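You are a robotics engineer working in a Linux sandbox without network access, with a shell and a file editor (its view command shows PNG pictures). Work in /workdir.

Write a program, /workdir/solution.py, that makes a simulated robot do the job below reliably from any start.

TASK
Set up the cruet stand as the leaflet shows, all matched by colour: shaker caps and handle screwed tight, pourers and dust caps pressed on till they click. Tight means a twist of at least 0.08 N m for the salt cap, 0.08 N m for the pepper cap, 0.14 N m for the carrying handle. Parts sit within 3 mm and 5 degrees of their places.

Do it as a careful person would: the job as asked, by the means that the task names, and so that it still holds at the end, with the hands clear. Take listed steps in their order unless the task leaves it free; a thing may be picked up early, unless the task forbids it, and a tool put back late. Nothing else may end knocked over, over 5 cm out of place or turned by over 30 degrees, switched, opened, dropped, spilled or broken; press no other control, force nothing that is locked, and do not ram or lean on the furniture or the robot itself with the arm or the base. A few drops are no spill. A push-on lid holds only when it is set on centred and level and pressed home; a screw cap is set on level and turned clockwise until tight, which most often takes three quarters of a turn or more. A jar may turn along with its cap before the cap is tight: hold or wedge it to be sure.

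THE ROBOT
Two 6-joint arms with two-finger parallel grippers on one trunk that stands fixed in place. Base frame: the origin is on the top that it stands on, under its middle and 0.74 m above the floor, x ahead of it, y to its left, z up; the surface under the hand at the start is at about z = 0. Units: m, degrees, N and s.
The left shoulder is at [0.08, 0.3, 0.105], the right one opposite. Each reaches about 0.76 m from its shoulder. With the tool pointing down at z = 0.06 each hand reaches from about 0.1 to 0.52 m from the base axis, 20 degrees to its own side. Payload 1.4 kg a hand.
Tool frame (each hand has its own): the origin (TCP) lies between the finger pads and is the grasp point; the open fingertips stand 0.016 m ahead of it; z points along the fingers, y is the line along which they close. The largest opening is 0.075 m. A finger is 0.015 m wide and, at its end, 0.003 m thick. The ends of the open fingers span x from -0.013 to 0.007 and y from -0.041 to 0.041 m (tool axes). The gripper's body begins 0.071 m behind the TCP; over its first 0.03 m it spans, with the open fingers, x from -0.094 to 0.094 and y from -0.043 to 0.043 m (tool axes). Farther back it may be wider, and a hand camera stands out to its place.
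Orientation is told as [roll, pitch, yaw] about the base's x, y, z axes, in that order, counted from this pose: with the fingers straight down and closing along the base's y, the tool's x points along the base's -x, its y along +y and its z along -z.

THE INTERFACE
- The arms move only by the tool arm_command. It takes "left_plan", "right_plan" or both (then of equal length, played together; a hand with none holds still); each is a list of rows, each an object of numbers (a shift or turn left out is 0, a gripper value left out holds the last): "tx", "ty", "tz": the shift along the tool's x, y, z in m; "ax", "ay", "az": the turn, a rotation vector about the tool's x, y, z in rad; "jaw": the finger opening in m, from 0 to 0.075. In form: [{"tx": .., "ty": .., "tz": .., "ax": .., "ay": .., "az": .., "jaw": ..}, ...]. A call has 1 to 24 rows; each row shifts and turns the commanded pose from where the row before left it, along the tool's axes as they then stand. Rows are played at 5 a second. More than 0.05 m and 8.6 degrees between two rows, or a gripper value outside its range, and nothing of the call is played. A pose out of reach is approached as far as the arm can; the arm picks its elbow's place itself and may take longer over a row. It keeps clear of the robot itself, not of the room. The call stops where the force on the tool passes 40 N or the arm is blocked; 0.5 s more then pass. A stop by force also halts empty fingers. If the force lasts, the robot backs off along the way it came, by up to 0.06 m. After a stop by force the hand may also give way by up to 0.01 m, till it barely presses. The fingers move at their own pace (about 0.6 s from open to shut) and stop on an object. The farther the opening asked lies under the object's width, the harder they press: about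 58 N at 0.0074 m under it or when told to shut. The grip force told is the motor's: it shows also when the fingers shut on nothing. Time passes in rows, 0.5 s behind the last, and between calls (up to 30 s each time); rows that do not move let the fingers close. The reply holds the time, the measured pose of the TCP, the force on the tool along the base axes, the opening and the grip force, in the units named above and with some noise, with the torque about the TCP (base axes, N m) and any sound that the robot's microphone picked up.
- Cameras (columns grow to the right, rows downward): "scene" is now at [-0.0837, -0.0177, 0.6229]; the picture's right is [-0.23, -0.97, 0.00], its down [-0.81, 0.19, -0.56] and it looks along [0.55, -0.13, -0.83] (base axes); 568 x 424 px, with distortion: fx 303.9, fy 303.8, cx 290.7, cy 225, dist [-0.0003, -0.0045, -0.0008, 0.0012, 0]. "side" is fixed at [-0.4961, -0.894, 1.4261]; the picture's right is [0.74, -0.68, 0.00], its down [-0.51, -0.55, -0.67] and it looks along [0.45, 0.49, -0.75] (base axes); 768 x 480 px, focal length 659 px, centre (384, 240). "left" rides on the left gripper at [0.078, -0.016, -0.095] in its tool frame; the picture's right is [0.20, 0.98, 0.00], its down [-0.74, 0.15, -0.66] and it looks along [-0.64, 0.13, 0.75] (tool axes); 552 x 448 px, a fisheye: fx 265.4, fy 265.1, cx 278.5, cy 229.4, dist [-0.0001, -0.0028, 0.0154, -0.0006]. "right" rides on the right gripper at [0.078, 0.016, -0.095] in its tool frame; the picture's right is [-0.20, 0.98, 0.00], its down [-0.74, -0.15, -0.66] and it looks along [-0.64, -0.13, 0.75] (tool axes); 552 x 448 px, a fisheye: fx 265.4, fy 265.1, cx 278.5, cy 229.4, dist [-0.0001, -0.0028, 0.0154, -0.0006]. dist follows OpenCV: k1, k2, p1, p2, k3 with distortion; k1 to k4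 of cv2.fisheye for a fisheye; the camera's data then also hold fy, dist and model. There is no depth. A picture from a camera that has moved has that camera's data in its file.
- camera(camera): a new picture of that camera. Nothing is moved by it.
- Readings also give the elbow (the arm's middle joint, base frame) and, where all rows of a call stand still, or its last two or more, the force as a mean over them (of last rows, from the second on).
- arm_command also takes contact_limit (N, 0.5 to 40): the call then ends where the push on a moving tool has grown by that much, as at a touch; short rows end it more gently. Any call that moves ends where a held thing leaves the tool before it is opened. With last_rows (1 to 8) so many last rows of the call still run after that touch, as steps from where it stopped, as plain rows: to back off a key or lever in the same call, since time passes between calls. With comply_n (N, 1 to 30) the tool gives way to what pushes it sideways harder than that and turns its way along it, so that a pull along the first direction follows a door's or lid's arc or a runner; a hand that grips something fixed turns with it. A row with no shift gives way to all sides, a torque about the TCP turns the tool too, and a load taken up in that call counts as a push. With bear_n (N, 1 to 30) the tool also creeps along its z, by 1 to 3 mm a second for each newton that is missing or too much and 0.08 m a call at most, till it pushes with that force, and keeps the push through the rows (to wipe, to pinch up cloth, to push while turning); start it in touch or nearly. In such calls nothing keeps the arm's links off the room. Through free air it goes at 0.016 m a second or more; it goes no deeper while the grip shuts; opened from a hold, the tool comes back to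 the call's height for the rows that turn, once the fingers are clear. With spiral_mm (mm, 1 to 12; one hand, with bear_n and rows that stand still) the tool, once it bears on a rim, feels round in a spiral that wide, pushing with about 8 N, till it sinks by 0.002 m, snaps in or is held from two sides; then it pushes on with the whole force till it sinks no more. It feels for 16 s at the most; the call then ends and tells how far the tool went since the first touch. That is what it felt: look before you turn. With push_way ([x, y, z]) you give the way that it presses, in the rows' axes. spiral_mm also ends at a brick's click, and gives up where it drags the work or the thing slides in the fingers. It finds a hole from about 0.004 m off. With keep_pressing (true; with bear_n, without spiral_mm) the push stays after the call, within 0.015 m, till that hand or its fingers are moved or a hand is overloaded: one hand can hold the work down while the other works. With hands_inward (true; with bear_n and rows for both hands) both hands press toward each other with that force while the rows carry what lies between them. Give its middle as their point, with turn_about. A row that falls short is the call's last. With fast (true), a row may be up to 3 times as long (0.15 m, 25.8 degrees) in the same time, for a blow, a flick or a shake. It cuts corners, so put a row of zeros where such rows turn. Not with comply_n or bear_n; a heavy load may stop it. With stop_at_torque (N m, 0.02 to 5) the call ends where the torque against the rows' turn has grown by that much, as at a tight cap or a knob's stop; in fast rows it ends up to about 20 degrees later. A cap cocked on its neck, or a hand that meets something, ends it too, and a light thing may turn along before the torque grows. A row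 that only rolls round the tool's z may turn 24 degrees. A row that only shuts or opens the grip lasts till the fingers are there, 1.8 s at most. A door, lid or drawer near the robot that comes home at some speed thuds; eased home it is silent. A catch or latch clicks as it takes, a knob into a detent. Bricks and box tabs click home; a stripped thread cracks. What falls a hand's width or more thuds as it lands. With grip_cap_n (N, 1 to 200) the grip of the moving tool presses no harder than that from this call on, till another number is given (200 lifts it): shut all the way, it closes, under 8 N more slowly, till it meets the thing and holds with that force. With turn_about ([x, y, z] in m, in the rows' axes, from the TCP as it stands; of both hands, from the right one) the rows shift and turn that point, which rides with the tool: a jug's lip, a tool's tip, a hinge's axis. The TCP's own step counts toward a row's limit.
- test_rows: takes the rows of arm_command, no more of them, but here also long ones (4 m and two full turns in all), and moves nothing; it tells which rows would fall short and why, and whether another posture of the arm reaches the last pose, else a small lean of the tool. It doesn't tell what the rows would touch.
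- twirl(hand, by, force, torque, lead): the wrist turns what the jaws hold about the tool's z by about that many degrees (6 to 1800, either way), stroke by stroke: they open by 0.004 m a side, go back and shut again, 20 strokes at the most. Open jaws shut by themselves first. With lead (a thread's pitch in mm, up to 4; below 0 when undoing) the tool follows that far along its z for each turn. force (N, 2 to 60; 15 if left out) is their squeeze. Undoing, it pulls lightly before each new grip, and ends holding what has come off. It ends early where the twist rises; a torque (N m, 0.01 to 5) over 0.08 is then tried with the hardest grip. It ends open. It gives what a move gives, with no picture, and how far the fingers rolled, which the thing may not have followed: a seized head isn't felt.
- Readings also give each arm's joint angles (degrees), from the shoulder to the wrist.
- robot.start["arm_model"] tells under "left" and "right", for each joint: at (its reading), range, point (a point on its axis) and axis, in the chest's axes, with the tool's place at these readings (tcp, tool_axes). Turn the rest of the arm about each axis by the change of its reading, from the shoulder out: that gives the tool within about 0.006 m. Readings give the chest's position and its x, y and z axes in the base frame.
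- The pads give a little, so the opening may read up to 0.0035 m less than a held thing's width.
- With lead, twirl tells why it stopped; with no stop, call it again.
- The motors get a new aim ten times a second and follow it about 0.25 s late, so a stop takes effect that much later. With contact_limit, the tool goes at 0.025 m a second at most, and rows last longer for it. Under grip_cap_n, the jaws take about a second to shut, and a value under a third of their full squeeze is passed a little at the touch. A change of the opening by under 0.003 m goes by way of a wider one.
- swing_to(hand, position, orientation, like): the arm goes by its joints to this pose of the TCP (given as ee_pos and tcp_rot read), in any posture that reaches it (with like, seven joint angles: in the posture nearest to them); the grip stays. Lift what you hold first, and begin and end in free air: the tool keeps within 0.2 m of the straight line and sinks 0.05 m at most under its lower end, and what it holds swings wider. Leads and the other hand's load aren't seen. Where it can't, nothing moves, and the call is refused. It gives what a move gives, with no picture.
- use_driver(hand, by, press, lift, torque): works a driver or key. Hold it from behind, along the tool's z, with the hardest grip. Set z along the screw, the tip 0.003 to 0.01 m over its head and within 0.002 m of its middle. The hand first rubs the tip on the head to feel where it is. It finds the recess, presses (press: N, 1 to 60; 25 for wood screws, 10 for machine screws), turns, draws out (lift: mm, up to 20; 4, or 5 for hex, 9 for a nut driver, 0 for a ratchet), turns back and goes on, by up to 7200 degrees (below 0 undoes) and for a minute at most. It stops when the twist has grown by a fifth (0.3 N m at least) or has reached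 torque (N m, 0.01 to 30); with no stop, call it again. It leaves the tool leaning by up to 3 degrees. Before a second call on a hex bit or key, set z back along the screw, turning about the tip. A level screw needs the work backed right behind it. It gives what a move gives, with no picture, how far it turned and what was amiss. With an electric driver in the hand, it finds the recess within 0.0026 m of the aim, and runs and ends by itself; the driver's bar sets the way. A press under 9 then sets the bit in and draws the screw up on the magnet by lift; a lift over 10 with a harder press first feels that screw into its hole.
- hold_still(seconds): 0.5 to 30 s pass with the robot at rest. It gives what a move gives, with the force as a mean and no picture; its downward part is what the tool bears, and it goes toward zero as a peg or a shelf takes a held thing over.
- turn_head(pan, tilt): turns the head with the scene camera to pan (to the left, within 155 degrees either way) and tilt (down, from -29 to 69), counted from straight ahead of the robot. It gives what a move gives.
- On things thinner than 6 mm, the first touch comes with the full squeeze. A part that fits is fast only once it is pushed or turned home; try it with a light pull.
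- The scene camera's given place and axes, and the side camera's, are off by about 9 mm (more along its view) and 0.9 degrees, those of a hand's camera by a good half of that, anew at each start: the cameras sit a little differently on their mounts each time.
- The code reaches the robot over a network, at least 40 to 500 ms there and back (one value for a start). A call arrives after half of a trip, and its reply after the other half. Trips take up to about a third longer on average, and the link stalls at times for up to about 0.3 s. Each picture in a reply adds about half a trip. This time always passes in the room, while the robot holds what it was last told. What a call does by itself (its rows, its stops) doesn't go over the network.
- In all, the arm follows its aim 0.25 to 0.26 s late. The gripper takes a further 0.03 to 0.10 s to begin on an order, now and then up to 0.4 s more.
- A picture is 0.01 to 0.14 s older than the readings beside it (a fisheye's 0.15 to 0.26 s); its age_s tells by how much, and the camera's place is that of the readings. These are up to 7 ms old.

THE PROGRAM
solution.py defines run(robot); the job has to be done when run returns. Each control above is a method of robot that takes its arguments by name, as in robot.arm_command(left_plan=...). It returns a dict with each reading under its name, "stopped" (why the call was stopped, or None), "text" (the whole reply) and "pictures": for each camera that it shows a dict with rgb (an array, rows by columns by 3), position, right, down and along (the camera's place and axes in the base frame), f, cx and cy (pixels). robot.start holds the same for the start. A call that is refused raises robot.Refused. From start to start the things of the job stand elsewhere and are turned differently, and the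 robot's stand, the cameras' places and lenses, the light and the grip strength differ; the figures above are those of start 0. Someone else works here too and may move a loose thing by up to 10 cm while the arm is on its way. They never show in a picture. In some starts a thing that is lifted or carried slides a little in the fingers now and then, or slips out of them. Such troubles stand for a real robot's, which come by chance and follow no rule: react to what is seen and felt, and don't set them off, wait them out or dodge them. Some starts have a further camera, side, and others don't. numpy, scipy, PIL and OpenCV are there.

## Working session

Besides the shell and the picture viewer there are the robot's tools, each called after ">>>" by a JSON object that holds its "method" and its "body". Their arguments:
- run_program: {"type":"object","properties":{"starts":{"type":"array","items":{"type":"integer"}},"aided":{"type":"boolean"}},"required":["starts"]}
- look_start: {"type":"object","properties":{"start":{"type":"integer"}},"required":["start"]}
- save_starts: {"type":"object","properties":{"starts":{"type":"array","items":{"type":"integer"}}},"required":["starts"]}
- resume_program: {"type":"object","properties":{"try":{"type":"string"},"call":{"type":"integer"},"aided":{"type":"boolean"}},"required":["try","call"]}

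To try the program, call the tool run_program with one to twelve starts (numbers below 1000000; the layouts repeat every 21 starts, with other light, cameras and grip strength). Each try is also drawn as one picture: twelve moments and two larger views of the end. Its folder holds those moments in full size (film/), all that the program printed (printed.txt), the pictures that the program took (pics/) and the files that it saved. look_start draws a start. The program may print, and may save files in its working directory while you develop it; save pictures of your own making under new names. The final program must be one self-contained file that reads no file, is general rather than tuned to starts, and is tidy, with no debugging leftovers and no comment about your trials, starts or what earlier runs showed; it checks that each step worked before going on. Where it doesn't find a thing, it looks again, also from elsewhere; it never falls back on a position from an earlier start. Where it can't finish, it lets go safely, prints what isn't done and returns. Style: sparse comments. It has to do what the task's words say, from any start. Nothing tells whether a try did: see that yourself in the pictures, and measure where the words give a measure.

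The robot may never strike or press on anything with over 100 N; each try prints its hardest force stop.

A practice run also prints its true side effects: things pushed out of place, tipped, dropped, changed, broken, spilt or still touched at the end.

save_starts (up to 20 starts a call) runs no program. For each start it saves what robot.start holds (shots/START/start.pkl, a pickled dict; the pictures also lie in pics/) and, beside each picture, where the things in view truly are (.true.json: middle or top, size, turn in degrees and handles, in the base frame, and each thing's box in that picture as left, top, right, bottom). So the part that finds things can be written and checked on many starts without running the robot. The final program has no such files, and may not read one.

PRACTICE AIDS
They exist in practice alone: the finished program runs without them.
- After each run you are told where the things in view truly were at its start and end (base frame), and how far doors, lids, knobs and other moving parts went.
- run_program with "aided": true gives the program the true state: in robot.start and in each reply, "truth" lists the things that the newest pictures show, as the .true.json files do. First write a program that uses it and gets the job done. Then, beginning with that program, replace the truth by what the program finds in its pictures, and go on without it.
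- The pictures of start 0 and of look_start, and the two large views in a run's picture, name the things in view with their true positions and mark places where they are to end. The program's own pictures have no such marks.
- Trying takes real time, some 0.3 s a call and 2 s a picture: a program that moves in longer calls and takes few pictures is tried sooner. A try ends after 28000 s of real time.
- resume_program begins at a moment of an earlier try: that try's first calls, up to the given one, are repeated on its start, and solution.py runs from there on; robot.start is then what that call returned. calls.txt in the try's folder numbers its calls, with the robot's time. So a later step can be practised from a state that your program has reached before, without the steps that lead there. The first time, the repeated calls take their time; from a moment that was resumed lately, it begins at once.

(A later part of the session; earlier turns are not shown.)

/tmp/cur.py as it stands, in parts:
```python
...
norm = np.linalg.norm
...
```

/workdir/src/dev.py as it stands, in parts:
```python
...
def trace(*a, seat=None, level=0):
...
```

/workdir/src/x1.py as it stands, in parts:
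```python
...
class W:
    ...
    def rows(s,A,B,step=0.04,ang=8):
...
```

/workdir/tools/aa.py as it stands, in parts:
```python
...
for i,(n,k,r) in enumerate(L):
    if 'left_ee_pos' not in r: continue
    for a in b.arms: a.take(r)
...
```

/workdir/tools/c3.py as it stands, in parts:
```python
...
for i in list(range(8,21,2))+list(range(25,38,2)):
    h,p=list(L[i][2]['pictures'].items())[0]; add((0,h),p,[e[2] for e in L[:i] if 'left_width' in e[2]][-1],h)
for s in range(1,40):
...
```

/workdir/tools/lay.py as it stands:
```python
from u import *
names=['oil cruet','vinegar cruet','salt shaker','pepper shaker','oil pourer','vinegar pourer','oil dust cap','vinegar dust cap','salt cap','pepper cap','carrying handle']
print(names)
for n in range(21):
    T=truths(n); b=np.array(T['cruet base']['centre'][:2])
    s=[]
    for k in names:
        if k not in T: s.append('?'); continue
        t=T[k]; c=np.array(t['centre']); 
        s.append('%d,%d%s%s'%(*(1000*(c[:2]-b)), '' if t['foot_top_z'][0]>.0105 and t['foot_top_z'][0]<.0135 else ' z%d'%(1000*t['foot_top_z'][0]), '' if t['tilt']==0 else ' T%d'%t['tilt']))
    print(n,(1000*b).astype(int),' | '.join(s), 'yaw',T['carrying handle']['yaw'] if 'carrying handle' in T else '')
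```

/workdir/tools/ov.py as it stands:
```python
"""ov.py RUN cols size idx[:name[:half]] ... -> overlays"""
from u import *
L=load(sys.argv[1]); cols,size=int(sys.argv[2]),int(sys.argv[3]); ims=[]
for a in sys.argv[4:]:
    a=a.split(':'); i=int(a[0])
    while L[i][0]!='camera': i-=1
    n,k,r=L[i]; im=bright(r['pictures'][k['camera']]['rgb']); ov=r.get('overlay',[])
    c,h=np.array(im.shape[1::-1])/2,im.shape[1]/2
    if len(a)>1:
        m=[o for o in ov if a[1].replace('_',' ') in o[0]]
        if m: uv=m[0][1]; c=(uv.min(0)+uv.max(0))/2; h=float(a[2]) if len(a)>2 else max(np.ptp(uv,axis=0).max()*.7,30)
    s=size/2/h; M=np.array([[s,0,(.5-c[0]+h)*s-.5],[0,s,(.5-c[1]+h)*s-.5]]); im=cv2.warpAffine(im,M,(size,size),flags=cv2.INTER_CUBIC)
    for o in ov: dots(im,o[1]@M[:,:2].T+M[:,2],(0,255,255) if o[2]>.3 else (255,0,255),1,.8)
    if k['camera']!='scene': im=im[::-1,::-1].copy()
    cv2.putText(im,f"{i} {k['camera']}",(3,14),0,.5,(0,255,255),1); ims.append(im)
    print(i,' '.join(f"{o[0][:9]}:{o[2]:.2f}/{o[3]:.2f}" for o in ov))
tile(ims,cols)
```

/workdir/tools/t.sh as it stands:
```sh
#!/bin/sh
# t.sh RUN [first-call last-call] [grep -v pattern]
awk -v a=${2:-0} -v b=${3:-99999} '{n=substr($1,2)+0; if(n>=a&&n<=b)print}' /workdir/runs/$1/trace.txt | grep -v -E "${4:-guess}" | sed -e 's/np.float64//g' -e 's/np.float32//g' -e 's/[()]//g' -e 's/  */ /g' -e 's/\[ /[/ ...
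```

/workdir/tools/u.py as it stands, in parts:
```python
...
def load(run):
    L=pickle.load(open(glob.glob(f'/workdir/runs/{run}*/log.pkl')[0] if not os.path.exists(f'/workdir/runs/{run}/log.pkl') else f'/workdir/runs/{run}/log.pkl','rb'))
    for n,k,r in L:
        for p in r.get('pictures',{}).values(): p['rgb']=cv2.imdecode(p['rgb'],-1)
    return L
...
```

```bash
cd /workdir/tools; grep -n "== carrying" ../runs/017_start{25,26,28,31,38}/trace.txt | head -20; ./t.sh 017_start25 790 1100 'guess|turn |reach miss|width|hold changed' | cut -c1-140| head -130
```

```text
../runs/017_start25/trace.txt:841:[755 1504s] == carrying handle 
../runs/017_start25/trace.txt:848:[763 1524s] == carrying handle 
../runs/017_start26/trace.txt:799:[743 1318s] == carrying handle 
../runs/017_start26/trace.txt:833:[774 1363s] == carrying handle 
../runs/017_start28/trace.txt:818:[742 1298s] == carrying handle 
../runs/017_start31/trace.txt:759:[709 1271s] == carrying handle 
../runs/017_start38/trace.txt:822:[755 1618s] == carrying handle 
[797 1599s] sees carrying handle [0.56, 0.69, 0.36, 0.51, 0.58, 0.74] 
[797 1599s] entry miss [-1.5 1.1] tilt 0.5 yaw 0.6 h 9.4 | est [-1.9 -0.4 21.4] t1.6 y-104.4 true [-3 1 21] t1 y-22
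[802 1609s] sees carrying handle [0.52, 0.64, 0.34, 0.53, 0.6, 0.75] 
[802 1609s] entry miss [-0.3 -0.5] tilt 0.2 yaw -0.5 h 9.7 | est [-0.9 -1.3 21.7] t1.3 y-105.5 true [-2 -1 21] t1 y-23
[803 1615s] in 8 | est [1.1 0.3 9] t0.4 y-105.5 true [0 1 10] t1 y-23
[806 1618s] sees carrying handle [0.57, 0.67, 0.34, 0.62, 0.68, 0.79] 
[806 1618s] down | est [0.5 0.2 4.5] t0.1 y-106.3 true [0 0 4] t0 y-24
[813 1629s] sees carrying handle [0.61, 0.66, 0.75, 0.56, 0.69, 0.82] 
[813 1629s] released | est [0.4 0.1 5.2] t0.1 y-128.2 true [0 0 4] t0 y-45
[813 1629s] stroke right 80 105.0 90 
[818 1646s] sees carrying handle [0.44, 0.58, 0.71] 
[820 1650s] sees carrying handle [0.49, 0.62, 0.55] 
[829 1671s] sees carrying handle [0.58, 0.65, 0.91, 0.53, 0.67, 0.74] 
[829 1671s] stroke done False by 89.8 followed 93.0 | est [0.2 -0.1 4.5] t0.3 y138.8 true [0 0 4] t0 y-131
[829 1671s] stroke right 80 105.0 90 
[833 1686s] sees carrying handle [0.56, 0.68, 0.71] 
[835 1690s] sees carrying handle [0.45, 0.61, 0.47] 
[844 1707s] sees carrying handle [0.59, 0.69, 0.78, 0.56, 0.66, 0.74] 
[844 1707s] stroke done False by 90.0 followed 86.1 | est [0.1 -0.1 4.6] t0.2 y52.7 true [0 0 4] t0 y141
[844 1707s] stroke right 80 105.0 90 
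[848 1724s] sees carrying handle [0.46, 0.58, 0.7] 
[850 1728s] sees carrying handle [0.53, 0.62, 0.54] 
[858 1745s] sees carrying handle [0.59, 0.66, 0.9, 0.51, 0.69, 0.73] 
[858 1745s] stroke done False by 90.0 followed 90.6 | est [0.2 -0.3 4] t0.3 y-37.9 true [0 0 4] t0 y52
[858 1745s] stroke right 80 105.0 90 
[862 1759s] sees carrying handle [0.54, 0.66, 0.72] 
[864 1763s] sees carrying handle [0.47, 0.62, 0.48] 
[872 1779s] sees carrying handle [0.6, 0.69, 0.8, 0.53, 0.65, 0.72] 
[872 1779s] stroke done False by 90.0 followed 85.9 | est [0.1 -0 4.3] t0.2 y-123.8 true [0 0 3] t0 y-35
[872 1779s] stroke right 80 105.0 90 
[877 1794s] sees carrying handle [0.44, 0.6, 0.71] 
[879 1798s] sees carrying handle [0.48, 0.59, 0.53] 
[887 1814s] sees carrying handle [0.64, 0.67, 0.9, 0.52, 0.68, 0.72] 
[887 1814s] stroke done False by 90.2 followed 92.2 | est [0.1 -0 3.5] t0.2 y144.0 true [0 0 3] t0 y-125
[887 1814s] stroke right 80 105.0 90 
[891 1828s] sees carrying handle [0.56, 0.67, 0.68] 
[893 1832s] sees carrying handle [0.5, 0.59, 0.5] 
[901 1848s] sees carrying handle [0.59, 0.68, 0.77, 0.58, 0.67, 0.72] 
[901 1848s] stroke done False by 89.8 followed 86.6 | est [0.1 -0 3.7] t0.2 y57.4 true [0 0 3] t0 y146
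[901 1848s] stroke right 80 105.0 90 
[905 1863s] sees carrying handle [0.47, 0.61, 0.72] 
[908 1868s] sees carrying handle [0.54, 0.63, 0.55] 
[916 1884s] sees carrying handle [0.63, 0.68, 0.9, 0.53, 0.71, 0.73] 
[916 1884s] stroke done False by 90.1 followed 92.4 | est [0.2 -0.2 3.6] t0.3 y-35.0 true [0 0 3] t0 y57
[916 1884s] stroke right 80 105.0 90 
[920 1900s] sees carrying handle [0.56, 0.66, 0.68] 
[922 1904s] sees carrying handle [0.49, 0.61, 0.48] 
[930 1920s] sees carrying handle [0.58, 0.67, 0.8, 0.56, 0.65, 0.73] 
[930 1920s] stroke done False by 89.9 followed 86.5 | est [0 -0.1 3.8] t0.1 y-121.5 true [0 0 2] t0 y-32
[930 1920s] stroke right 80 105.0 90 
[934 1935s] sees carrying handle [0.47, 0.6, 0.73] 
[936 1939s] sees carrying handle [0.52, 0.58, 0.57] 
[939 1944s] sees carrying handle [0.52, 0.58, 0.54] 
[947 1960s] sees carrying handle [0.58, 0.65, 0.92, 0.53, 0.67, 0.73] 
[947 1960s] stroke done False by 90.0 followed 92.0 | est [0.1 -0.1 3.3] t0.3 y146.5 true [0 0 2] t0 y-122
[947 1960s] stroke right 80 105.0 90 
[951 1974s] sees carrying handle [0.54, 0.68, 0.67] 
[953 1979s] sees carrying handle [0.49, 0.62, 0.47] 
[961 1995s] sees carrying handle [0.6, 0.7, 0.78, 0.54, 0.65, 0.72] 
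[961 1995s] stroke done False by 89.8 followed 87.5 | est [0.1 -0.1 3.1] t0.1 y59.0 true [0 0 2] t0 y148
[961 1995s] stroke right 80 105.0 90 
[965 2011s] sees carrying handle [0.43, 0.56, 0.74] 
[967 2015s] sees carrying handle [0.48, 0.55, 0.57] 
[976 2033s] sees carrying handle [0.59, 0.67, 0.9, 0.51, 0.67, 0.74] 
[976 2033s] stroke done False by 89.9 followed 91.7 | est [0.1 -0 2.2] t0.2 y-32.6 true [0 0 2] t0 y58
[976 2033s] stroke right 80 105.0 90 
[980 2048s] sees carrying handle [0.55, 0.66, 0.68] 
[982 2052s] sees carrying handle [0.47, 0.59, 0.45] 
[984 2056s] sees carrying handle [0.46, 0.63, 0.47] 
[992 2073s] sees carrying handle [0.58, 0.66, 0.78, 0.56, 0.67, 0.72] 
[992 2073s] stroke done False by 89.8 followed 87.9 | est [-0 0.1 2.4] t0.2 y-120.5 true [0 0 1] t0 y-32
[992 2073s] stroke right 80 105.0 90 
[996 2088s] sees carrying handle [0.44, 0.61, 0.71] 
[998 2092s] sees carrying handle [0.43, 0.53, 0.53] 
[1007 2111s] sees carrying handle [0.59, 0.66, 0.92, 0.53, 0.69, 0.73] 
[1007 2111s] stroke done False by 90.1 followed 92.2 | est [0.1 -0.2 1.9] t0.3 y147.4 true [0 0 1] t0 y-122
[1007 2111s] stroke right 80 105.0 90 
[1011 2126s] sees carrying handle [0.58, 0.68, 0.67] 
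[1013 2131s] sees carrying handle [0.47, 0.63, 0.47] 
[1021 2148s] sees carrying handle [0.57, 0.66, 0.77, 0.56, 0.67, 0.71] 
[1021 2148s] stroke done False by 90.0 followed 87.3 | est [-0 -0 2.1] t0.1 y60.0 true [0 0 1] t0 y149
[1021 2148s] stroke right 80 105.0 90 
[1025 2163s] sees carrying handle [0.41, 0.56, 0.69] 
[1027 2167s] sees carrying handle [0.51, 0.59, 0.53] 
[1036 2186s] sees carrying handle [0.61, 0.67, 0.94, 0.53, 0.69, 0.74] 
[1036 2186s] stroke done False by 90.2 followed 92.4 | est [0.1 -0.2 1.5] t0.3 y-32.4 true [0 0 1] t0 y58
[1036 2186s] stroke right 80 105.0 90 
[1040 2202s] sees carrying handle [0.57, 0.67, 0.66] 
[1042 2207s] sees carrying handle [0.47, 0.6, 0.45] 
[1050 2224s] sees carrying handle [0.61, 0.68, 0.81, 0.52, 0.71, 0.69] 
[1050 2224s] stroke done False by 89.9 followed 63.1 | est [-0 0 1.7] t0.2 y-95.5 true [0 0 0] t0 y-8
[1050 2224s] stroke right 80 105.0 90 
[1054 2240s] sees carrying handle [0.46, 0.59, 0.73] 
[1056 2244s] sees carrying handle [0.49, 0.57, 0.51] 
[1064 2262s] sees carrying handle [0.62, 0.69, 0.79, 0.56, 0.72, 0.68] 
[1064 2262s] stroke done False by 90.2 followed 1.8 | est [-0.1 0 1.6] t0.1 y-97.3 true [0 0 0] t0 y-10
[1064 2262s] stroke right 40 176.0 40 
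[1071 2284s] sees carrying handle [0.45, 0.71, 0.88] 
[1073 2288s] sees carrying handle [0.55, 0.68, 0.82] 
[1075 2292s] sees carrying handle [0.59, 0.7, 0.84] 
[1088 2320s] sees carrying handle [0.54, 0.64, 0.87, 0.44, 0.54, 1.0] 
[1088 2320s] stroke done True by 29.9 followed 32.2 | est [0.1 -0.2 -1.2] t0.1 y-129.5 true [0 0 0] t0 y-24
[1088 2320s] DONE | est [0.1 -0.2 -1.2] t0.1 y-129.5 true [0 0 0] t0 y-24
```

```bash
cd /workdir/tools; for s in 25 26 28 31 38; do echo == $s; tail -22 ../runs/017_start$s/trace.txt | grep -v -E 'guess|sees|reach miss' | sed -e 's/np.float64//g' | cut -c1-130 | tail -13; done; cat ../runs/017_start25/printed.txt
```

```text
== 25
[1064 2262s] stroke right 40 176.0 40 
[1076 2299s] width 7.6 6.0 
[1077 2301s] turn 5.0 lag 1.0 M 0.3 w 7.6 | est [ 0.1 -0.3  1.5] t0.1 y-97.2 true [0. 0. 0.] t0 y-11
[1078 2302s] turn 10.0 lag 1.4 M 0.3 w 7.6 | est [ 0.1 -0.3  1.5] t0.1 y-97.2 true [0. 0. 0.] t0 y-15
[1079 2304s] turn 15.0 lag 1.6 M 0.4 w 7.6 | est [ 0.1 -0.3  1.5] t0.1 y-97.2 true [0. 0. 0.] t0 y-19
[1080 2306s] turn 20.0 lag 1.5 M 0.4 w 7.6 | est [ 0.1 -0.3  1.5] t0.1 y-97.2 true [0. 0. 0.] t0 y-24
[1081 2308s] turn 25.0 lag 5.2 M 1.5 w 8.0 | est [ 0.1 -0.3  1.5] t0.1 y-97.2 true [0. 0. 0.] t0 y-24
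[1082 2310s] turn 30.0 lag 3.2 M 0.8 w 12.2 | est [ 0.1 -0.3  1.5] t0.1 y-97.2 true [0. 0. 0.] t0 y-24
[1088 2320s] stroke done True by 29.9 followed 32.2 | est [ 0.1 -0.2 -1.2] t0.1 y-129.5 true [0. 0. 0.] t0 y-24
[1088 2320s] DONE | est [ 0.1 -0.2 -1.2] t0.1 y-129.5 true [0. 0. 0.] t0 y-24
== 26
[1070 2046s] stroke done False by 90.0 followed 2.2 | est [-0.4  0.1  1.2] t0.2 y-49.4 true [0. 0. 0.] t0 y35
[1070 2046s] stroke left 50 176.0 40 
[1077 2071s] width 7.7 6.0 
[1078 2072s] turn 5.0 lag 1.5 M 0.3 w 7.8 | est [-0.2  0.   1.2] t0.1 y-50.2 true [0. 0. 0.] t0 y39
[1079 2074s] turn 10.0 lag 1.7 M 0.3 w 7.8 | est [-0.2  0.   1.2] t0.1 y-50.2 true [0. 0. 0.] t0 y34
[1080 2076s] turn 15.0 lag 1.8 M 0.3 w 7.8 | est [-0.2  0.   1.2] t0.1 y-50.2 true [0. 0. 0.] t0 y30
[1088 2087s] stroke done True by 15.8 followed 11.5 | est [0.3 0.7 0.9] t0.4 y-60.9 true [0. 0. 0.] t0 y30
[1088 2087s] DONE | est [0.3 0.7 0.9] t0.4 y-60.9 true [0. 0. 0.] t0 y30
== 28
[1036 1973s] stroke done False by 90.1 followed 1.3 | est [-0.4  0.3  0.6] t0.4 y63.5 true [0. 0. 0.] t0 y149
[1036 1973s] stroke right 40 176.0 40 
[1046 2006s] width 8.0 6.0 
[1047 2008s] turn 5.0 lag 0.8 M 0.2 w 7.8 | est [-0.2  0.2  0.6] t0.3 y63.4 true [0. 0. 0.] t0 y150
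[1048 2010s] turn 10.0 lag 1.7 M 0.3 w 7.9 | est [-0.2  0.2  0.6] t0.3 y63.4 true [0. 0. 0.] t0 y147
[1049 2011s] turn 15.0 lag 1.5 M 0.4 w 7.9 | est [-0.2  0.2  0.6] t0.3 y63.4 true [0. 0. 0.] t0 y142
[1050 2013s] turn 20.0 lag 2.2 M 0.5 w 8.1 | est [-0.2  0.2  0.6] t0.3 y63.4 true [0. 0. 0.] t0 y138
[1051 2015s] turn 25.0 lag 4.2 M 1.0 w 9.3 | est [-0.2  0.2  0.6] t0.3 y63.4 true [0. 0. 0.] t0 y138
[1059 2026s] stroke done True by 25.1 followed 26.6 | est [-0.3 -0.6  0.6] t0.3 y36.9 true [0. 0. 0.] t0 y138
[1059 2026s] DONE | est [-0.3 -0.6  0.6] t0.3 y36.9 true [0. 0. 0.] t0 y138
== 31
[1023 1982s] stroke done False by 89.9 followed -2.4 | est [-0.1 -0.2  1.2] t0.1 y92.8 true [0. 0. 0.] t0 y-179
[1023 1982s] stroke right 50 176.0 40 
[1031 2014s] width 7.3 6.0 
[1032 2016s] turn 5.0 lag 1.4 M 0.2 w 7.3 | est [-0.1 -0.2  1.1] t0.1 y93.3 true [0. 0. 0.] t0 y-180
[1033 2018s] turn 10.0 lag 1.4 M 0.3 w 7.3 | est [-0.1 -0.2  1.1] t0.1 y93.3 true [0. 0. 0.] t0 y176
[1034 2019s] turn 15.0 lag 1.9 M 0.3 w 7.3 | est [-0.1 -0.2  1.1] t0.1 y93.3 true [0. 0. 0.] t0 y171
[1035 2021s] turn 20.0 lag 2.0 M 0.4 w 7.3 | est [-0.1 -0.2  1.1] t0.1 y93.3 true [0. 0. 0.] t0 y167
[1042 2031s] stroke done True by 19.5 followed 20.1 | est [ 0.2 -0.3  0.9] t0.3 y72.7 true [0. 0. 0.] t0 y167
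[1042 2031s] DONE | est [ 0.2 -0.3  0.9] t0.3 y72.7 true [0. 0. 0.] t0 y167
== 38
[1023 2398s] stroke done False by 99.8 followed 2.1 | est [ 0.3 -0.5  0.2] t0.3 y-116.2 true [0. 0. 0.] t0 y-31
[1023 2398s] stroke right 50 176.0 40 
[1033 2437s] width 7.6 6.0 
[1034 2439s] turn 5.0 lag 1.1 M 0.3 w 7.6 | est [ 0.2 -0.5  0.6] t0.2 y-117.7 true [0. 0. 0.] t0 y-30
[1035 2441s] turn 10.0 lag 1.3 M 0.4 w 7.6 | est [ 0.2 -0.5  0.6] t0.2 y-117.7 true [0. 0. 0.] t0 y-33
[1036 2443s] turn 15.0 lag 1.3 M 0.4 w 7.6 | est [ 0.2 -0.5  0.6] t0.2 y-117.7 true [0. 0. 0.] t0 y-38
[1037 2445s] turn 20.0 lag 2.2 M 0.6 w 7.6 | est [ 0.2 -0.5  0.6] t0.2 y-117.7 true [0. 0. 0.] t0 y-42
[1038 2447s] turn 25.0 lag 5.5 M 1.6 w 8.0 | est [ 0.2 -0.5  0.6] t0.2 y-117.7 true [0. 0. 0.] t0 y-42
[1046 2460s] stroke done True by 26.5 followed 27.4 | est [ 0.1 -0.4  0.1] t0.2 y-143.7 true [0. 0. 0.] t0 y-42
[1046 2460s] DONE | est [ 0.1 -0.4  0.1] t0.2 y-143.7 true [0. 0. 0.] t0 y-42
pepper cap: the pepper shaker is not seen where it should be
carrying handle: the carrying handle is not seen where it should be
done 11 t 2335.6
```

```bash
cd /workdir/tools; python3 - <<'E'
import re,glob
for f in sorted(glob.glob('/workdir/runs/017_start*/trace.txt')):
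    cur=None; rows=[]
    for l in open(f):
        if '==' in l: cur=l.split('== ')[1].strip()
        m=re.search(r'turn (\S+) lag (\S+) M (\S+) w (\S+) .*true \[.*?(\S+)\] t\S+ y(\S+)',l)
        if m and cur in('salt cap','pepper cap'): rows.append([float(x) for x in m.groups()])
        if 'DONE' in l and rows:
            lag=[r[1] for r in rows]
            import numpy as np
            print(f[-12:-10],cur[:4],len(rows),'run lag p50 %.1f max %.1f'%(np.median(lag),max(lag[:-4])),'|',' '.join('%d:%.1f/%.1f/y%d'%(r[0],r[1],r[2],r[5]) for r in rows[-5:]), re.search(r'est \[.*?(\S+)\]',l).group(1)); rows=[]
E
```

```text
22 salt 37 run lag p50 0.3 max 1.3 | 120:1.3/0.2/y30 150:1.5/0.2/y24 160:3.5/0.6/y24 30:2.6/0.5/y24 35:2.1/0.4/y24 0.6
22 pepp 34 run lag p50 0.5 max 0.8 | 150:0.7/0.1/y83 160:0.6/0.1/y73 30:0.8/0.1/y43 60:2.0/0.4/y15 65:4.6/0.8/y15 0.6
23 salt 33 run lag p50 0.7 max 0.8 | 90:0.7/0.2/y-128 120:0.8/0.1/y-158 150:1.5/0.2/y173 180:2.0/0.4/y163 185:1.8/0.3/y163 1.4
23 pepp 35 run lag p50 0.5 max 0.7 | 30:0.4/0.1/y-104 60:0.6/0.1/y-133 90:0.7/0.2/y-163 120:2.5/0.4/y176 125:2.0/0.3/y175 0.4
24 salt 33 run lag p50 0.4 max 0.7 | 90:0.5/0.2/y83 120:0.6/0.2/y52 150:2.3/0.6/y33 30:2.0/0.4/y33 35:2.3/0.5/y32 0.4
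24 pepp 35 run lag p50 0.6 max 0.8 | 30:0.6/0.1/y82 60:0.7/0.1/y52 90:1.5/0.2/y23 120:2.1/0.3/y10 125:2.8/0.5/y10 0.3
25 salt 37 run lag p50 0.5 max 1.9 | 185:1.5/0.3/y-149 190:0.9/0.2/y-149 30:1.0/0.4/y-149 60:2.8/0.5/y-149 65:3.1/0.6/y-149 0.8
25 pepp 35 run lag p50 0.5 max 0.7 | 60:0.5/0.1/y-174 90:0.6/0.1/y155 120:1.0/0.2/y126 150:1.8/0.3/y108 155:2.2/0.4/y108 1.3
26 salt 32 run lag p50 0.2 max 0.4 | 60:0.4/0.1/y-75 90:0.3/0.1/y-106 120:0.4/0.2/y-135 150:3.1/0.6/y-157 155:1.9/0.4/y-157 0.3
26 pepp 34 run lag p50 0.7 max 0.9 | 150:0.7/0.1/y58 180:0.9/0.1/y27 190:1.1/0.2/y17 30:2.3/0.4/y9 35:2.2/0.4/y9 0.2
27 salt 33 run lag p50 0.5 max 0.7 | 90:0.5/0.1/y130 120:0.8/0.2/y100 150:3.2/0.6/y79 30:1.8/0.3/y79 35:2.9/0.6/y79 -0.
27 pepp 35 run lag p50 0.8 max 1.0 | 30:0.4/0.1/y-67 60:0.9/0.1/y-96 90:1.2/0.2/y-126 120:3.6/0.6/y-146 125:3.5/0.5/y-146 0.6
28 salt 33 run lag p50 0.5 max 0.8 | 90:0.5/0.1/y18 120:0.6/0.1/y-12 150:1.0/0.2/y-42 180:2.8/0.5/y-55 185:2.3/0.4/y-55 0.4
28 pepp 34 run lag p50 0.4 max 0.7 | 120:0.5/0.1/y103 150:0.4/0.1/y73 170:0.9/0.2/y53 30:2.1/0.4/y35 35:1.6/0.3/y35 0.1
31 salt 35 run lag p50 0.4 max 0.8 | 30:0.3/0.1/y150 60:0.4/0.1/y120 90:1.1/0.2/y91 120:1.7/0.3/y74 125:1.9/0.4/y74 1.4
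31 pepp 33 run lag p50 0.6 max 0.9 | 120:0.7/0.1/y-129 150:0.5/0.1/y-159 170:0.9/0.1/y-179 30:2.0/0.3/y154 35:1.6/0.3/y154 0.9
32 salt 34 run lag p50 0.5 max 1.6 | 60:0.2/0.1/y73 90:0.5/0.1/y43 120:1.3/0.2/y14 150:1.8/0.4/y13 155:3.4/0.6/y13 0.4
32 pepp 34 run lag p50 0.2 max 0.5 | 30:-0.1/0.1/y163 60:0.1/0.1/y133 90:0.4/0.1/y103 120:1.9/0.4/y77 125:2.5/0.5/y77 0.3
34 salt 34 run lag p50 0.6 max 0.8 | 150:0.6/0.1/y25 170:0.7/0.1/y4 30:1.2/0.2/y-23 60:4.3/0.7/y-34 65:3.3/0.5/y-34 0.7
34 pepp 34 run lag p50 0.5 max 0.6 | 120:0.5/0.1/y145 150:0.4/0.1/y115 180:1.3/0.3/y87 30:2.6/0.5/y85 35:2.1/0.4/y85 0.4
37 salt 33 run lag p50 0.7 max 1.0 | 90:0.8/0.1/y91 120:0.6/0.1/y61 150:1.0/0.2/y31 180:2.2/0.4/y20 185:3.2/0.6/y19 0.5
37 pepp 34 run lag p50 0.6 max 0.9 | 190:0.5/0.1/y141 30:0.4/0.1/y112 60:0.7/0.1/y81 90:2.1/0.3/y55 95:3.3/0.6/y55 -0.
38 salt 35 run lag p50 0.6 max 0.8 | 60:0.3/0.1/y9 90:0.7/0.1/y-21 120:1.5/0.3/y-50 150:3.3/0.5/y-55 155:4.3/0.7/y-55 1.7
38 pepp 35 run lag p50 0.4 max 0.7 | 170:0.5/0.1/y57 30:0.3/0.1/y27 60:1.0/0.2/y-1 90:2.3/0.4/y-12 95:2.0/0.4/y-12 1.3
```

```bash
cd /workdir/tools; for s in 22 23 26; do echo == $s; n=$(grep -m1 "== carrying" ../runs/017_start$s/trace.txt | sed 's/^\[\([0-9]*\).*/\1/'); ./t.sh 017_start$s $n $((n+45)) 'guess' | cut -c1-150 | head -42; done; python3 lay.py 2>/dev/null | cut -c1-200 | head -30
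```

```text
== 22
[714 1256s] sees vinegar dust cap [0.71, 0.99, 1.0, 0.66, 1.0, 1.0] 
[714 1256s] released | est [0.2 -0.1 -0.7] t0.0 y99.8 true [0 0 -0] t0 y94
[714 1256s] DONE | est [0.2 -0.1 -0.7] t0.0 y99.8 true [0 0 -0] t0 y94
[714 1256s] == carrying handle 
[714 1256s] pick right 70 85.0 
[719 1268s] POOR VIEW 0 0.37 
[719 1268s] sees carrying handle [0.39, 0.6, 0.44, 0.6, 0.6, 0.39] 
[722 1276s] sees carrying handle [0.61, 0.67, 0.94] 
[724 1282s] sees carrying handle [0.55, 0.63, 0.73] 
[724 1282s] reach miss [0.4 -0.5 -1.3] 
[725 1284s] width 7.2 7.8 
[727 1286s] sees carrying handle [0.71, 0.77, 0.51] 
[727 1286s] hold changed [0.3 0.4 -2.3] 0.5 
[727 1286s] TROUBLE the carrying handle cannot be set down as it is held 
[730 1292s] TEXT right hand out of reach, approached as far as the arm can: row 4 row 4: the arm would meet the robot's body; 
[732 1294s] TEXT right hand out of reach, approached as far as the arm can: row 1 row 1: the arm would meet the robot's body; 
[735 1300s] == carrying handle 
[735 1300s] pick right 70 80.0 
[739 1307s] sees carrying handle [0.45, 0.62, 0.37, 0.65, 0.65, 0.62] 
[742 1314s] sees carrying handle [0.6, 0.7, 0.95] 
[744 1320s] sees carrying handle [0.55, 0.64, 0.72] 
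[744 1320s] reach miss [3.5 -0.9 0.4] 
[746 1326s] sees carrying handle [0.55, 0.64, 0.73] 
[746 1326s] reach miss [1 -0.1 -0] 
[747 1328s] width 7.2 7.8 
[749 1330s] sees carrying handle [0.65, 0.74, 0.51] 
[749 1330s] hold changed [0.1 -0.3 1.2] 2.2 
[752 1340s] sees carrying handle [0.73, 0.79, 0.54] 
[752 1340s] hold changed [-1.5 -0.5 5.8] 5.0 
[754 1340s] sees base [0.73, 0.37, 0.49] 
== 23
[681 1301s] sees vinegar dust cap [0.68, 1.0, 1.0, 0.63, 1.0, 1.0] 
[681 1301s] released | est [-0 -0.1 -0.3] t0.1 y106.3 true [0 0 -0] t0 y101
[681 1301s] DONE | est [-0 -0.1 -0.3] t0.1 y106.3 true [0 0 -0] t0 y101
[681 1301s] == carrying handle 
[681 1301s] pick right -90 50.0 
[688 1333s] POOR VIEW 0 0.36 
[688 1333s] sees carrying handle [0.38, 0.55, 0.46] 
[691 1339s] POOR VIEW 0 0.00 
[691 1339s] sees carrying handle [] 
[691 1339s] TROUBLE the carrying handle is not seen where it should be 
[697 1351s] == carrying handle 
[697 1351s] pick right -90 100.0 
[701 1368s] POOR VIEW 0 0.00 
[701 1368s] sees carrying handle [] 
[701 1368s] TROUBLE the carrying handle is not seen where it should be 
[704 1376s] == carrying handle 
[704 1376s] pick right -90 80.0 
[707 1394s] POOR VIEW 0 0.00 
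[707 1394s] sees carrying handle [] 
[707 1394s] TROUBLE the carrying handle is not seen where it should be 
[710 1403s] == carrying handle 
[710 1403s] pick right -90 65.0 
[714 1421s] POOR VIEW 0 0.00 
[714 1421s] sees carrying handle [] 
[714 1421s] TROUBLE the carrying handle is not seen where it should be 
[717 1429s] == carrying handle 
[717 1429s] pick right -90 100.0 
[720 1448s] POOR VIEW 0 0.00 
[720 1448s] sees carrying handle [] 
[720 1448s] TROUBLE the carrying handle is not seen where it should be 
[723 1486s] == carrying handle 
[723 1486s] pick right -90 80.0 
[726 1501s] POOR VIEW 0 0.00 
[726 1501s] sees carrying handle [] 
[726 1501s] TROUBLE the carrying handle is not seen where it should be 
== 26
[743 1318s] sees vinegar dust cap [0.75, 1.0, 1.0, 0.72, 1.0, 1.0] 
[743 1318s] released | est [0 -0.1 -0.5] t0.1 y-65.4 true [0 0 -0] t0 y-62
[743 1318s] DONE | est [0 -0.1 -0.5] t0.1 y-65.4 true [0 0 -0] t0 y-62
[743 1318s] == carrying handle 
[743 1318s] pick left 80 100.0 
[746 1330s] TEXT left hand out of reach, approached as far as the arm can: row 21 row 21: the arm would meet the other arm; sh 
[747 1330s] sees carrying handle [0.54, 0.62, 0.73] 
[750 1335s] sees carrying handle [0.58, 0.66, 0.71] 
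[750 1335s] reach miss [8.5 -3.6 1.8] 
[751 1338s] TEXT left hand out of reach, approached as far as the arm can: row 6 row 6: the arm would meet the other arm; shor 
[752 1338s] sees carrying handle [0.56, 0.59, 0.71] 
[752 1338s] reach miss [-23.1 0.3 9.7] 
[754 1340s] TEXT left hand out of reach, approached as far as the arm can: row 1 row 1: the arm would meet the other arm; shor 
[755 1340s] sees carrying handle [0.54, 0.57, 0.72] 
[755 1340s] reach miss [-20.8 0.4 10] 
[756 1342s] TEXT stopped left hand: the arm was blocked hand on the other arm; the commanded pose is now the measured one 
[757 1344s] TEXT left hand out of reach, approached as far as the arm can: row 4 row 4: the arm would meet the other arm; shor 
[758 1344s] sees carrying handle [0.62, 0.66, 0.78] 
[758 1344s] reach miss [11.5 0.7 6.1] 
[760 1346s] TEXT left hand out of reach, approached as far as the arm can: row 1 row 1: the arm would meet the other arm; shor 
[761 1346s] sees carrying handle [0.63, 0.65, 0.78] 
[761 1346s] reach miss [11.4 0.9 6] 
[763 1349s] TEXT left hand out of reach, approached as far as the arm can: row 1 row 1: the arm would meet the other arm; shor 
[764 1349s] sees carrying handle [0.62, 0.64, 0.78] 
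[764 1349s] reach miss [11.5 1.1 5.9] 
[764 1349s] TROUBLE the fingers do not come to rest round the carrying handle 
[768 1353s] TEXT left hand out of reach, approached as far as the arm can: row 1 row 1: the arm would meet the other arm; shor 
[770 1354s] TEXT left hand out of reach, approached as far as the arm can: row 1 row 1: the arm would meet the other arm; shor 
[773 1363s] TROUBLE the left arm was stopped on its way 
[774 1363s] == carrying handle 
[774 1363s] pick left 80 100.0 
[778 1372s] sees carrying handle [0.57, 0.61, 0.66, 0.51, 0.52, 0.87] 
[781 1378s] sees carrying handle [0.65, 0.71, 0.95] 
[783 1412s] sees carrying handle [0.58, 0.61, 0.78] 
[783 1412s] reach miss [-3.1 -0.6 -1.6] 
[785 1416s] sees carrying handle [0.59, 0.63, 0.81] 
[785 1416s] reach miss [-1.5 -0.7 -0.7] 
[786 1418s] width 7.0 7.8 
[788 1420s] sees carrying handle [0.57, 0.63, 0.48] 
[788 1420s] hold changed [-0.6 -0.5 2.4] 0.9 
['oil cruet', 'vinegar cruet', 'salt shaker', 'pepper shaker', 'oil pourer', 'vinegar pourer', 'oil dust cap', 'vinegar dust cap', 'salt cap', 'pepper cap', 'carrying handle']
0 [407 -38] 83,147 | 31,-163 | -45,162 | -10,-233 | 77,322 | 77,-315 | -93,246 | -82,-247 | -181,198 | -162,-214 | -162,-425 yaw -2.0
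1 [407  12] 76,190 | 0,-188 | -19,228 | -63,-214 | 66,304 | 61,-314 | -114,305 | -112,-307 | -163,209 | -144,-239 | -156,-390 yaw -55.0
2 [357 -38] 62,196 | 35,-166 | -51,225 | -54,-165 | 49,340 | -13,-232 | -114,295 | -90,-321 | -180,129 | -232,-135 z0 | -174,-551 z-15 T93 yaw -180.0
3 [407 -88] 74,210 | 12,-150 | -53,228 | -56,-182 | 10,335 | 20,-285 z14 | -74,318 | -117,-271 | -134,138 | -235,-124 z0 | -201,-352 yaw -153.0
4 [357 -38] 45,143 | 42,-158 | -83,134 | -45,-258 | -17,218 | 70,-341 | -99,270 | -99,-364 | -183,171 | -212,-174 z-4 T37 | -118,-447 z0 yaw -162.0
5 [407 -38] 68,159 | 65,-220 | -79,221 | -59,-146 | -5,323 | -11,-236 | -97,328 | -108,-285 | -225,131 z0 | -142,-204 | -251,-383 z0 yaw -130.0
6 [407 -88] 75,217 | 8,-159 | -78,168 | -60,-190 | 40,354 | 70,-229 | -127,275 | -98,-236 | -188,214 | -184,-125 | -329,-344 z-6 T92 yaw 94.0
7 [407  12] 66,225 | 68,-147 | -42,138 | -19,-174 | 60,296 | 85,-334 | -76,333 | -90,-211 | -141,219 | -127,-137 | -175,-390 yaw -31.0
8 [407 -38] 1,185 | 28,-235 | -74,216 | -77,-181 | 83,235 | -1,-373 | -99,270 | -122,-312 | -145,202 | -154,-226 | -210,-438 z0 yaw 108.0
9 [407  12] 3,218 | 13,-168 | -59,214 | -60,-190 | 71,247 | 54,-240 | -134,237 | -88,-341 | -166,137 | -183,-220 | -161,-414 yaw 13.0
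10 [407  12] 15,168 | 84,-237 | -60,190 | -59,-217 | 80,257 | 6,-343 | -99,269 | -99,-270 | -122,226 | -140,-91 | -162,-389 yaw 44.0
11 [407  12] 33,160 | 7,-175 | -72,155 | -52,-248 | 77,279 | 57,-337 | -105,288 | -99,-270 | -129,196 | -235,-204 z0 | -309,-455 z-6 T92 yaw -85.0
12 [407  12] 2,158 | 26,-204 | -75,152 | -79,-150 | -15,230 | 30,-347 | -114,228 | -122,-270 | -226,188 z0 | -198,-205 | -175,-400 yaw 175.0
13 [407  12] 40,190 | 0,-171 | -45,139 | -60,-190 | 71,275 | 57,-250 | -133,214 | -99,-270 | -261,132 z0 T180 | -217,-136 z-3 T25 | -115,-405 yaw 109.0
14 [407  12] 12,142 | 78,-214 | -60,190 | -36,-176 | 20,243 | 32,-322 | -104,254 | -77,-340 | -224,162 z0 | -165,-133 | -214,-360 z0 yaw 47.0
15 [407 -88] 72,145 | 5,-171 | -46,202 | -33,-258 | 79,278 | 0,-359 | -75,311 | -89,-295 | -127,213 | -133,-228 | -186,-427 yaw -129.0
16 [357 -38] 6,189 | 74,-145 | -84,170 | -10,-141 | 11,346 | 71,-294 | -103,318 | -99,-270 | -135,265 | -152,-120 | -144,-315 yaw 153.0
17 [407 112] 11,144 | 50,-214 | -20,213 | -27,-159 | 81,268 | 20,-285 z14 | -81,237 | -96,-300 | -129,195 | -234,-210 z0 | -244,-323 z0 yaw 174.0
18 [407  12] 55,223 | 9,-213 | -59,209 | -17,-143 | 38,349 | 71,-304 | -107,249 | -99,-270 | -177,231 | -172,-93 | -122,-391 yaw 172.0
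19 [407  12] 57,178 | 83,-211 | -36,193 | -49,-144 | 34,363 | 64,-272 | -117,303 | -125,-258 | -186,193 | -180,-157 | -199,-364 yaw -1.0
20 [407  12] 7,183 | -15,-219 | -76,207 | -80,-200 | 6,246 | 85,-307 | -114,349 | -133,-235 | -181,159 | -149,-130 | -186,-412 yaw -47.0
```

```bash
cd /workdir/tools; python3 ov.py 017_start23 3 440 687 688 691 701 707 714 | cut -c1-200; grep -n "691 \|^ *69[01]" ../runs/017_start23/calls.txt | head -3; cat ../runs/017_start23/printed.txt | head -20
```

```text
687 carrying :0.38/0.55
688 board:0.79/0.00 base:0.81/0.60 salt shak:0.82/0.99 pepper sh:0.79/1.00 salt cap:0.78/0.56 pepper ca:0.70/0.97 oil cruet:0.77/0.98 vinegar c:0.55/0.95 oil poure:0.63/1.00 vinegar p:0.66/1.00 oil du
691 
701 board:0.79/0.00 base:0.81/0.60 salt shak:0.83/0.99 pepper sh:0.79/0.99 salt cap:0.77/0.54 pepper ca:0.67/0.96 oil cruet:0.77/0.99 vinegar c:0.56/0.95 oil poure:0.63/1.00 vinegar p:0.62/1.00 oil du
707 board:0.79/0.00 base:0.80/0.60 salt shak:0.83/0.99 pepper sh:0.82/1.00 salt cap:0.78/0.55 pepper ca:0.66/0.97 oil cruet:0.77/0.99 vinegar c:0.56/0.96 oil poure:0.63/1.00 vinegar p:0.66/1.00 oil du
714 board:0.80/0.00 base:0.80/0.60 salt shak:0.82/0.97 pepper sh:0.81/1.00 salt cap:0.79/0.52 pepper ca:0.69/0.97 oil cruet:0.77/0.99 vinegar c:0.54/0.95 oil poure:0.62/1.00 vinegar p:0.66/1.00 oil du
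690:690 1339.3 s camera
691:691 1340.9 s arm_command
salt shaker: the salt shaker is not seen where it should be
REFOUND salt shaker [0.302, 0.258, 0.047] 0 [0.3  0.19 0.05]
REFOUND oil pourer [0.407, 0.303, 0.039] 0 [0.4  0.31 0.04]
REFOUND oil dust cap [0.242, 0.257, 0.023] 0 [0.23 0.26 0.02]
REFOUND carrying handle [0.183, -0.59, 0.006] 93 [ 0.2  -0.59 -0.01]
salt cap: the right arm was stopped on its way
REFOUND pepper cap [0.124, -0.174, 0.008] 0 [ 0.12 -0.18  0.01]
REFOUND oil pourer [0.407, 0.303, 0.039] 0 [0.4  0.31 0.04]
REFOUND oil dust cap [0.242, 0.257, 0.023] 0 [0.23 0.26 0.02]
REFOUND vinegar dust cap [0.266, -0.359, 0.023] 0 [ 0.27 -0.36  0.02]
REFOUND carrying handle [0.183, -0.59, 0.006] 93 [ 0.2  -0.58 -0.01]
REFUSED swing_to it found no way there; nothing moved
carrying handle: the carrying handle is not seen where it should be
REFOUND carrying handle [0.183, -0.59, 0.006] 93 [ 0.19 -0.58 -0.  ]
carrying handle: the carrying handle is not seen where it should be
REFOUND carrying handle [0.183, -0.59, 0.006] 93 [ 0.19 -0.58 -0.01]
carrying handle: the carrying handle is not seen where it should be
REFOUND carrying handle [0.183, -0.59, 0.006] 93 [ 0.19 -0.58 -0.01]
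carrying handle: the carrying handle is not seen where it should be
REFOUND carrying handle [0.183, -0.59, 0.006] 93 [ 0.19 -0.58 -0.01]
```

View /workdir/out/m.png

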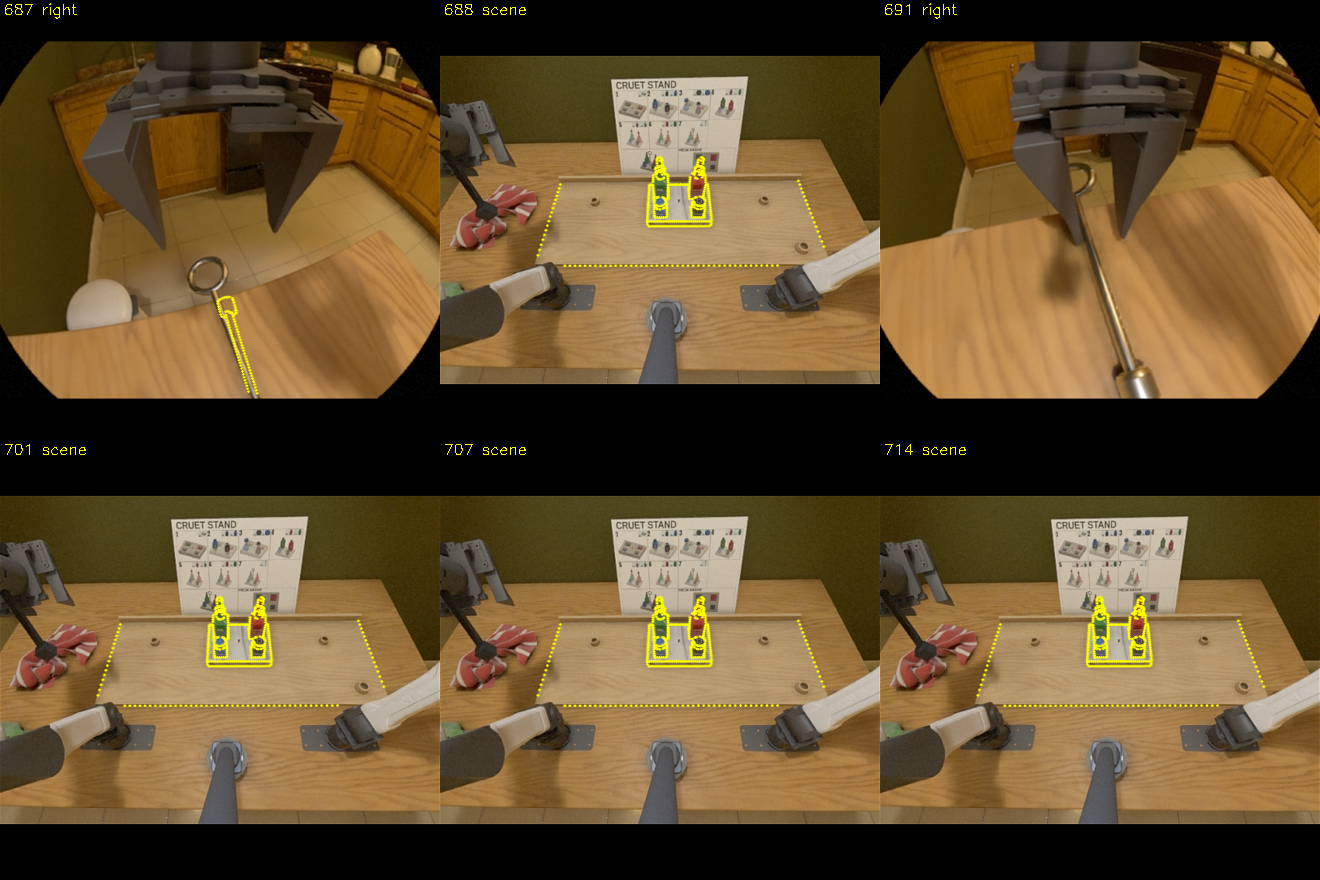

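```bash
cd /workdir/tools; cat > mv.py <<'E'
from u import *
import re
for f in sorted(glob.glob(f'/workdir/runs/{sys.argv[1]}*/log.pkl')):
    L=pickle.load(open(f,'rb')); last={}; tr=open(f.replace('log.pkl','trace.txt')).read().split('\n')
    heads=[(int(re.match(r'\[(\d+)',l).group(1)),l.split('== ')[1]) for l in tr if '== ' in l]
    for i,(n,k,r) in enumerate(L):
        for t in r.get('truth',[]):
            c=np.array(t['centre']); p=last.get(t['name']); last[t['name']]=(c,i)
            if p is not None and np.linalg.norm(c-p[0])>0.008 and abs(c[2]-p[0][2])<0.002 and c[2]<0.075 and 'left_ee_pos' in L[0][2]:
                w=[x for x in L[:i+1] if 'left_width' in x[2]][-1][2]
                print(f[-10:-8],p[1],i,'t%.0f'%w['time_s'],t['name'],(c-p[0])*1000,'tilt',t['tilt'],'during',[h for h in heads if h[0]<=i][-1:], w['left_width'],w['right_width'])
    print(f[-10:-8],'final yaws',[(t['name'][:8],t['yaw'],t['tilt']) for t in L[[i for i,x in enumerate(L) if len(x[2].get('truth',[]))>10][-1]][2]['truth'] if 'shaker' in t['name'] or 'base' in t['name'] or t['name'].endswith(' cruet')])
E
python3 mv.py 017 | cut -c1-220
```

```text
23 33 34 t60 salt shaker [-3. 71.  0.] tilt 0 during [(29, 'salt shaker ')] 0.0569 0.0749
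23 final yaws [('oil crue', -90.0, 0), ('vinegar ', 180.0, 0), ('salt sha', 176.0, 0), ('pepper s', 177.0, 0), ('cruet ba', -90.0, 0)]
25 final yaws [('oil crue', -2.0, 0), ('vinegar ', 90.0, 0), ('salt sha', -4.0, 0), ('pepper s', 87.0, 0), ('cruet ba', -90.0, 0)]
26 646 647 t1115 oil dust cap [-1. 67.  0.] tilt 0 during [(641, 'oil dust cap ')] 0.0338 0.04
26 final yaws [('oil crue', 89.0, 0), ('vinegar ', 0.0, 0), ('salt sha', -4.0, 0), ('pepper s', 86.0, 0)]
28 644 645 t1100 oil dust cap [70. 10.  0.] tilt 0 during [(639, 'oil dust cap ')] 0.0342 0.0401
28 final yaws [('oil crue', 180.0, 0), ('vinegar ', 90.0, 0), ('salt sha', 86.0, 0), ('pepper s', -94.0, 0)]
31 final yaws [('oil crue', 179.0, 0), ('vinegar ', 180.0, 0), ('salt sha', -94.0, 0), ('pepper s', -94.0, 0)]
34 final yaws [('oil crue', -90.0, 0), ('vinegar ', 0.0, 0), ('salt sha', 176.0, 0), ('pepper s', -94.0, 0)]
37 33 34 t54 salt shaker [18. 54.  0.] tilt 0 during [(29, 'salt shaker ')] 0.075 0.057
37 final yaws [('oil crue', 90.0, 0), ('vinegar ', 0.0, 0), ('salt sha', -3.0, 0), ('pepper s', 177.0, 0), ('cruet ba', -90.0, 0)]
38 final yaws [('oil crue', 89.0, 0), ('vinegar ', -179.0, 0), ('salt sha', 176.0, 0), ('pepper s', -4.0, 0), ('cruet ba', -90.0, 0)]
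```

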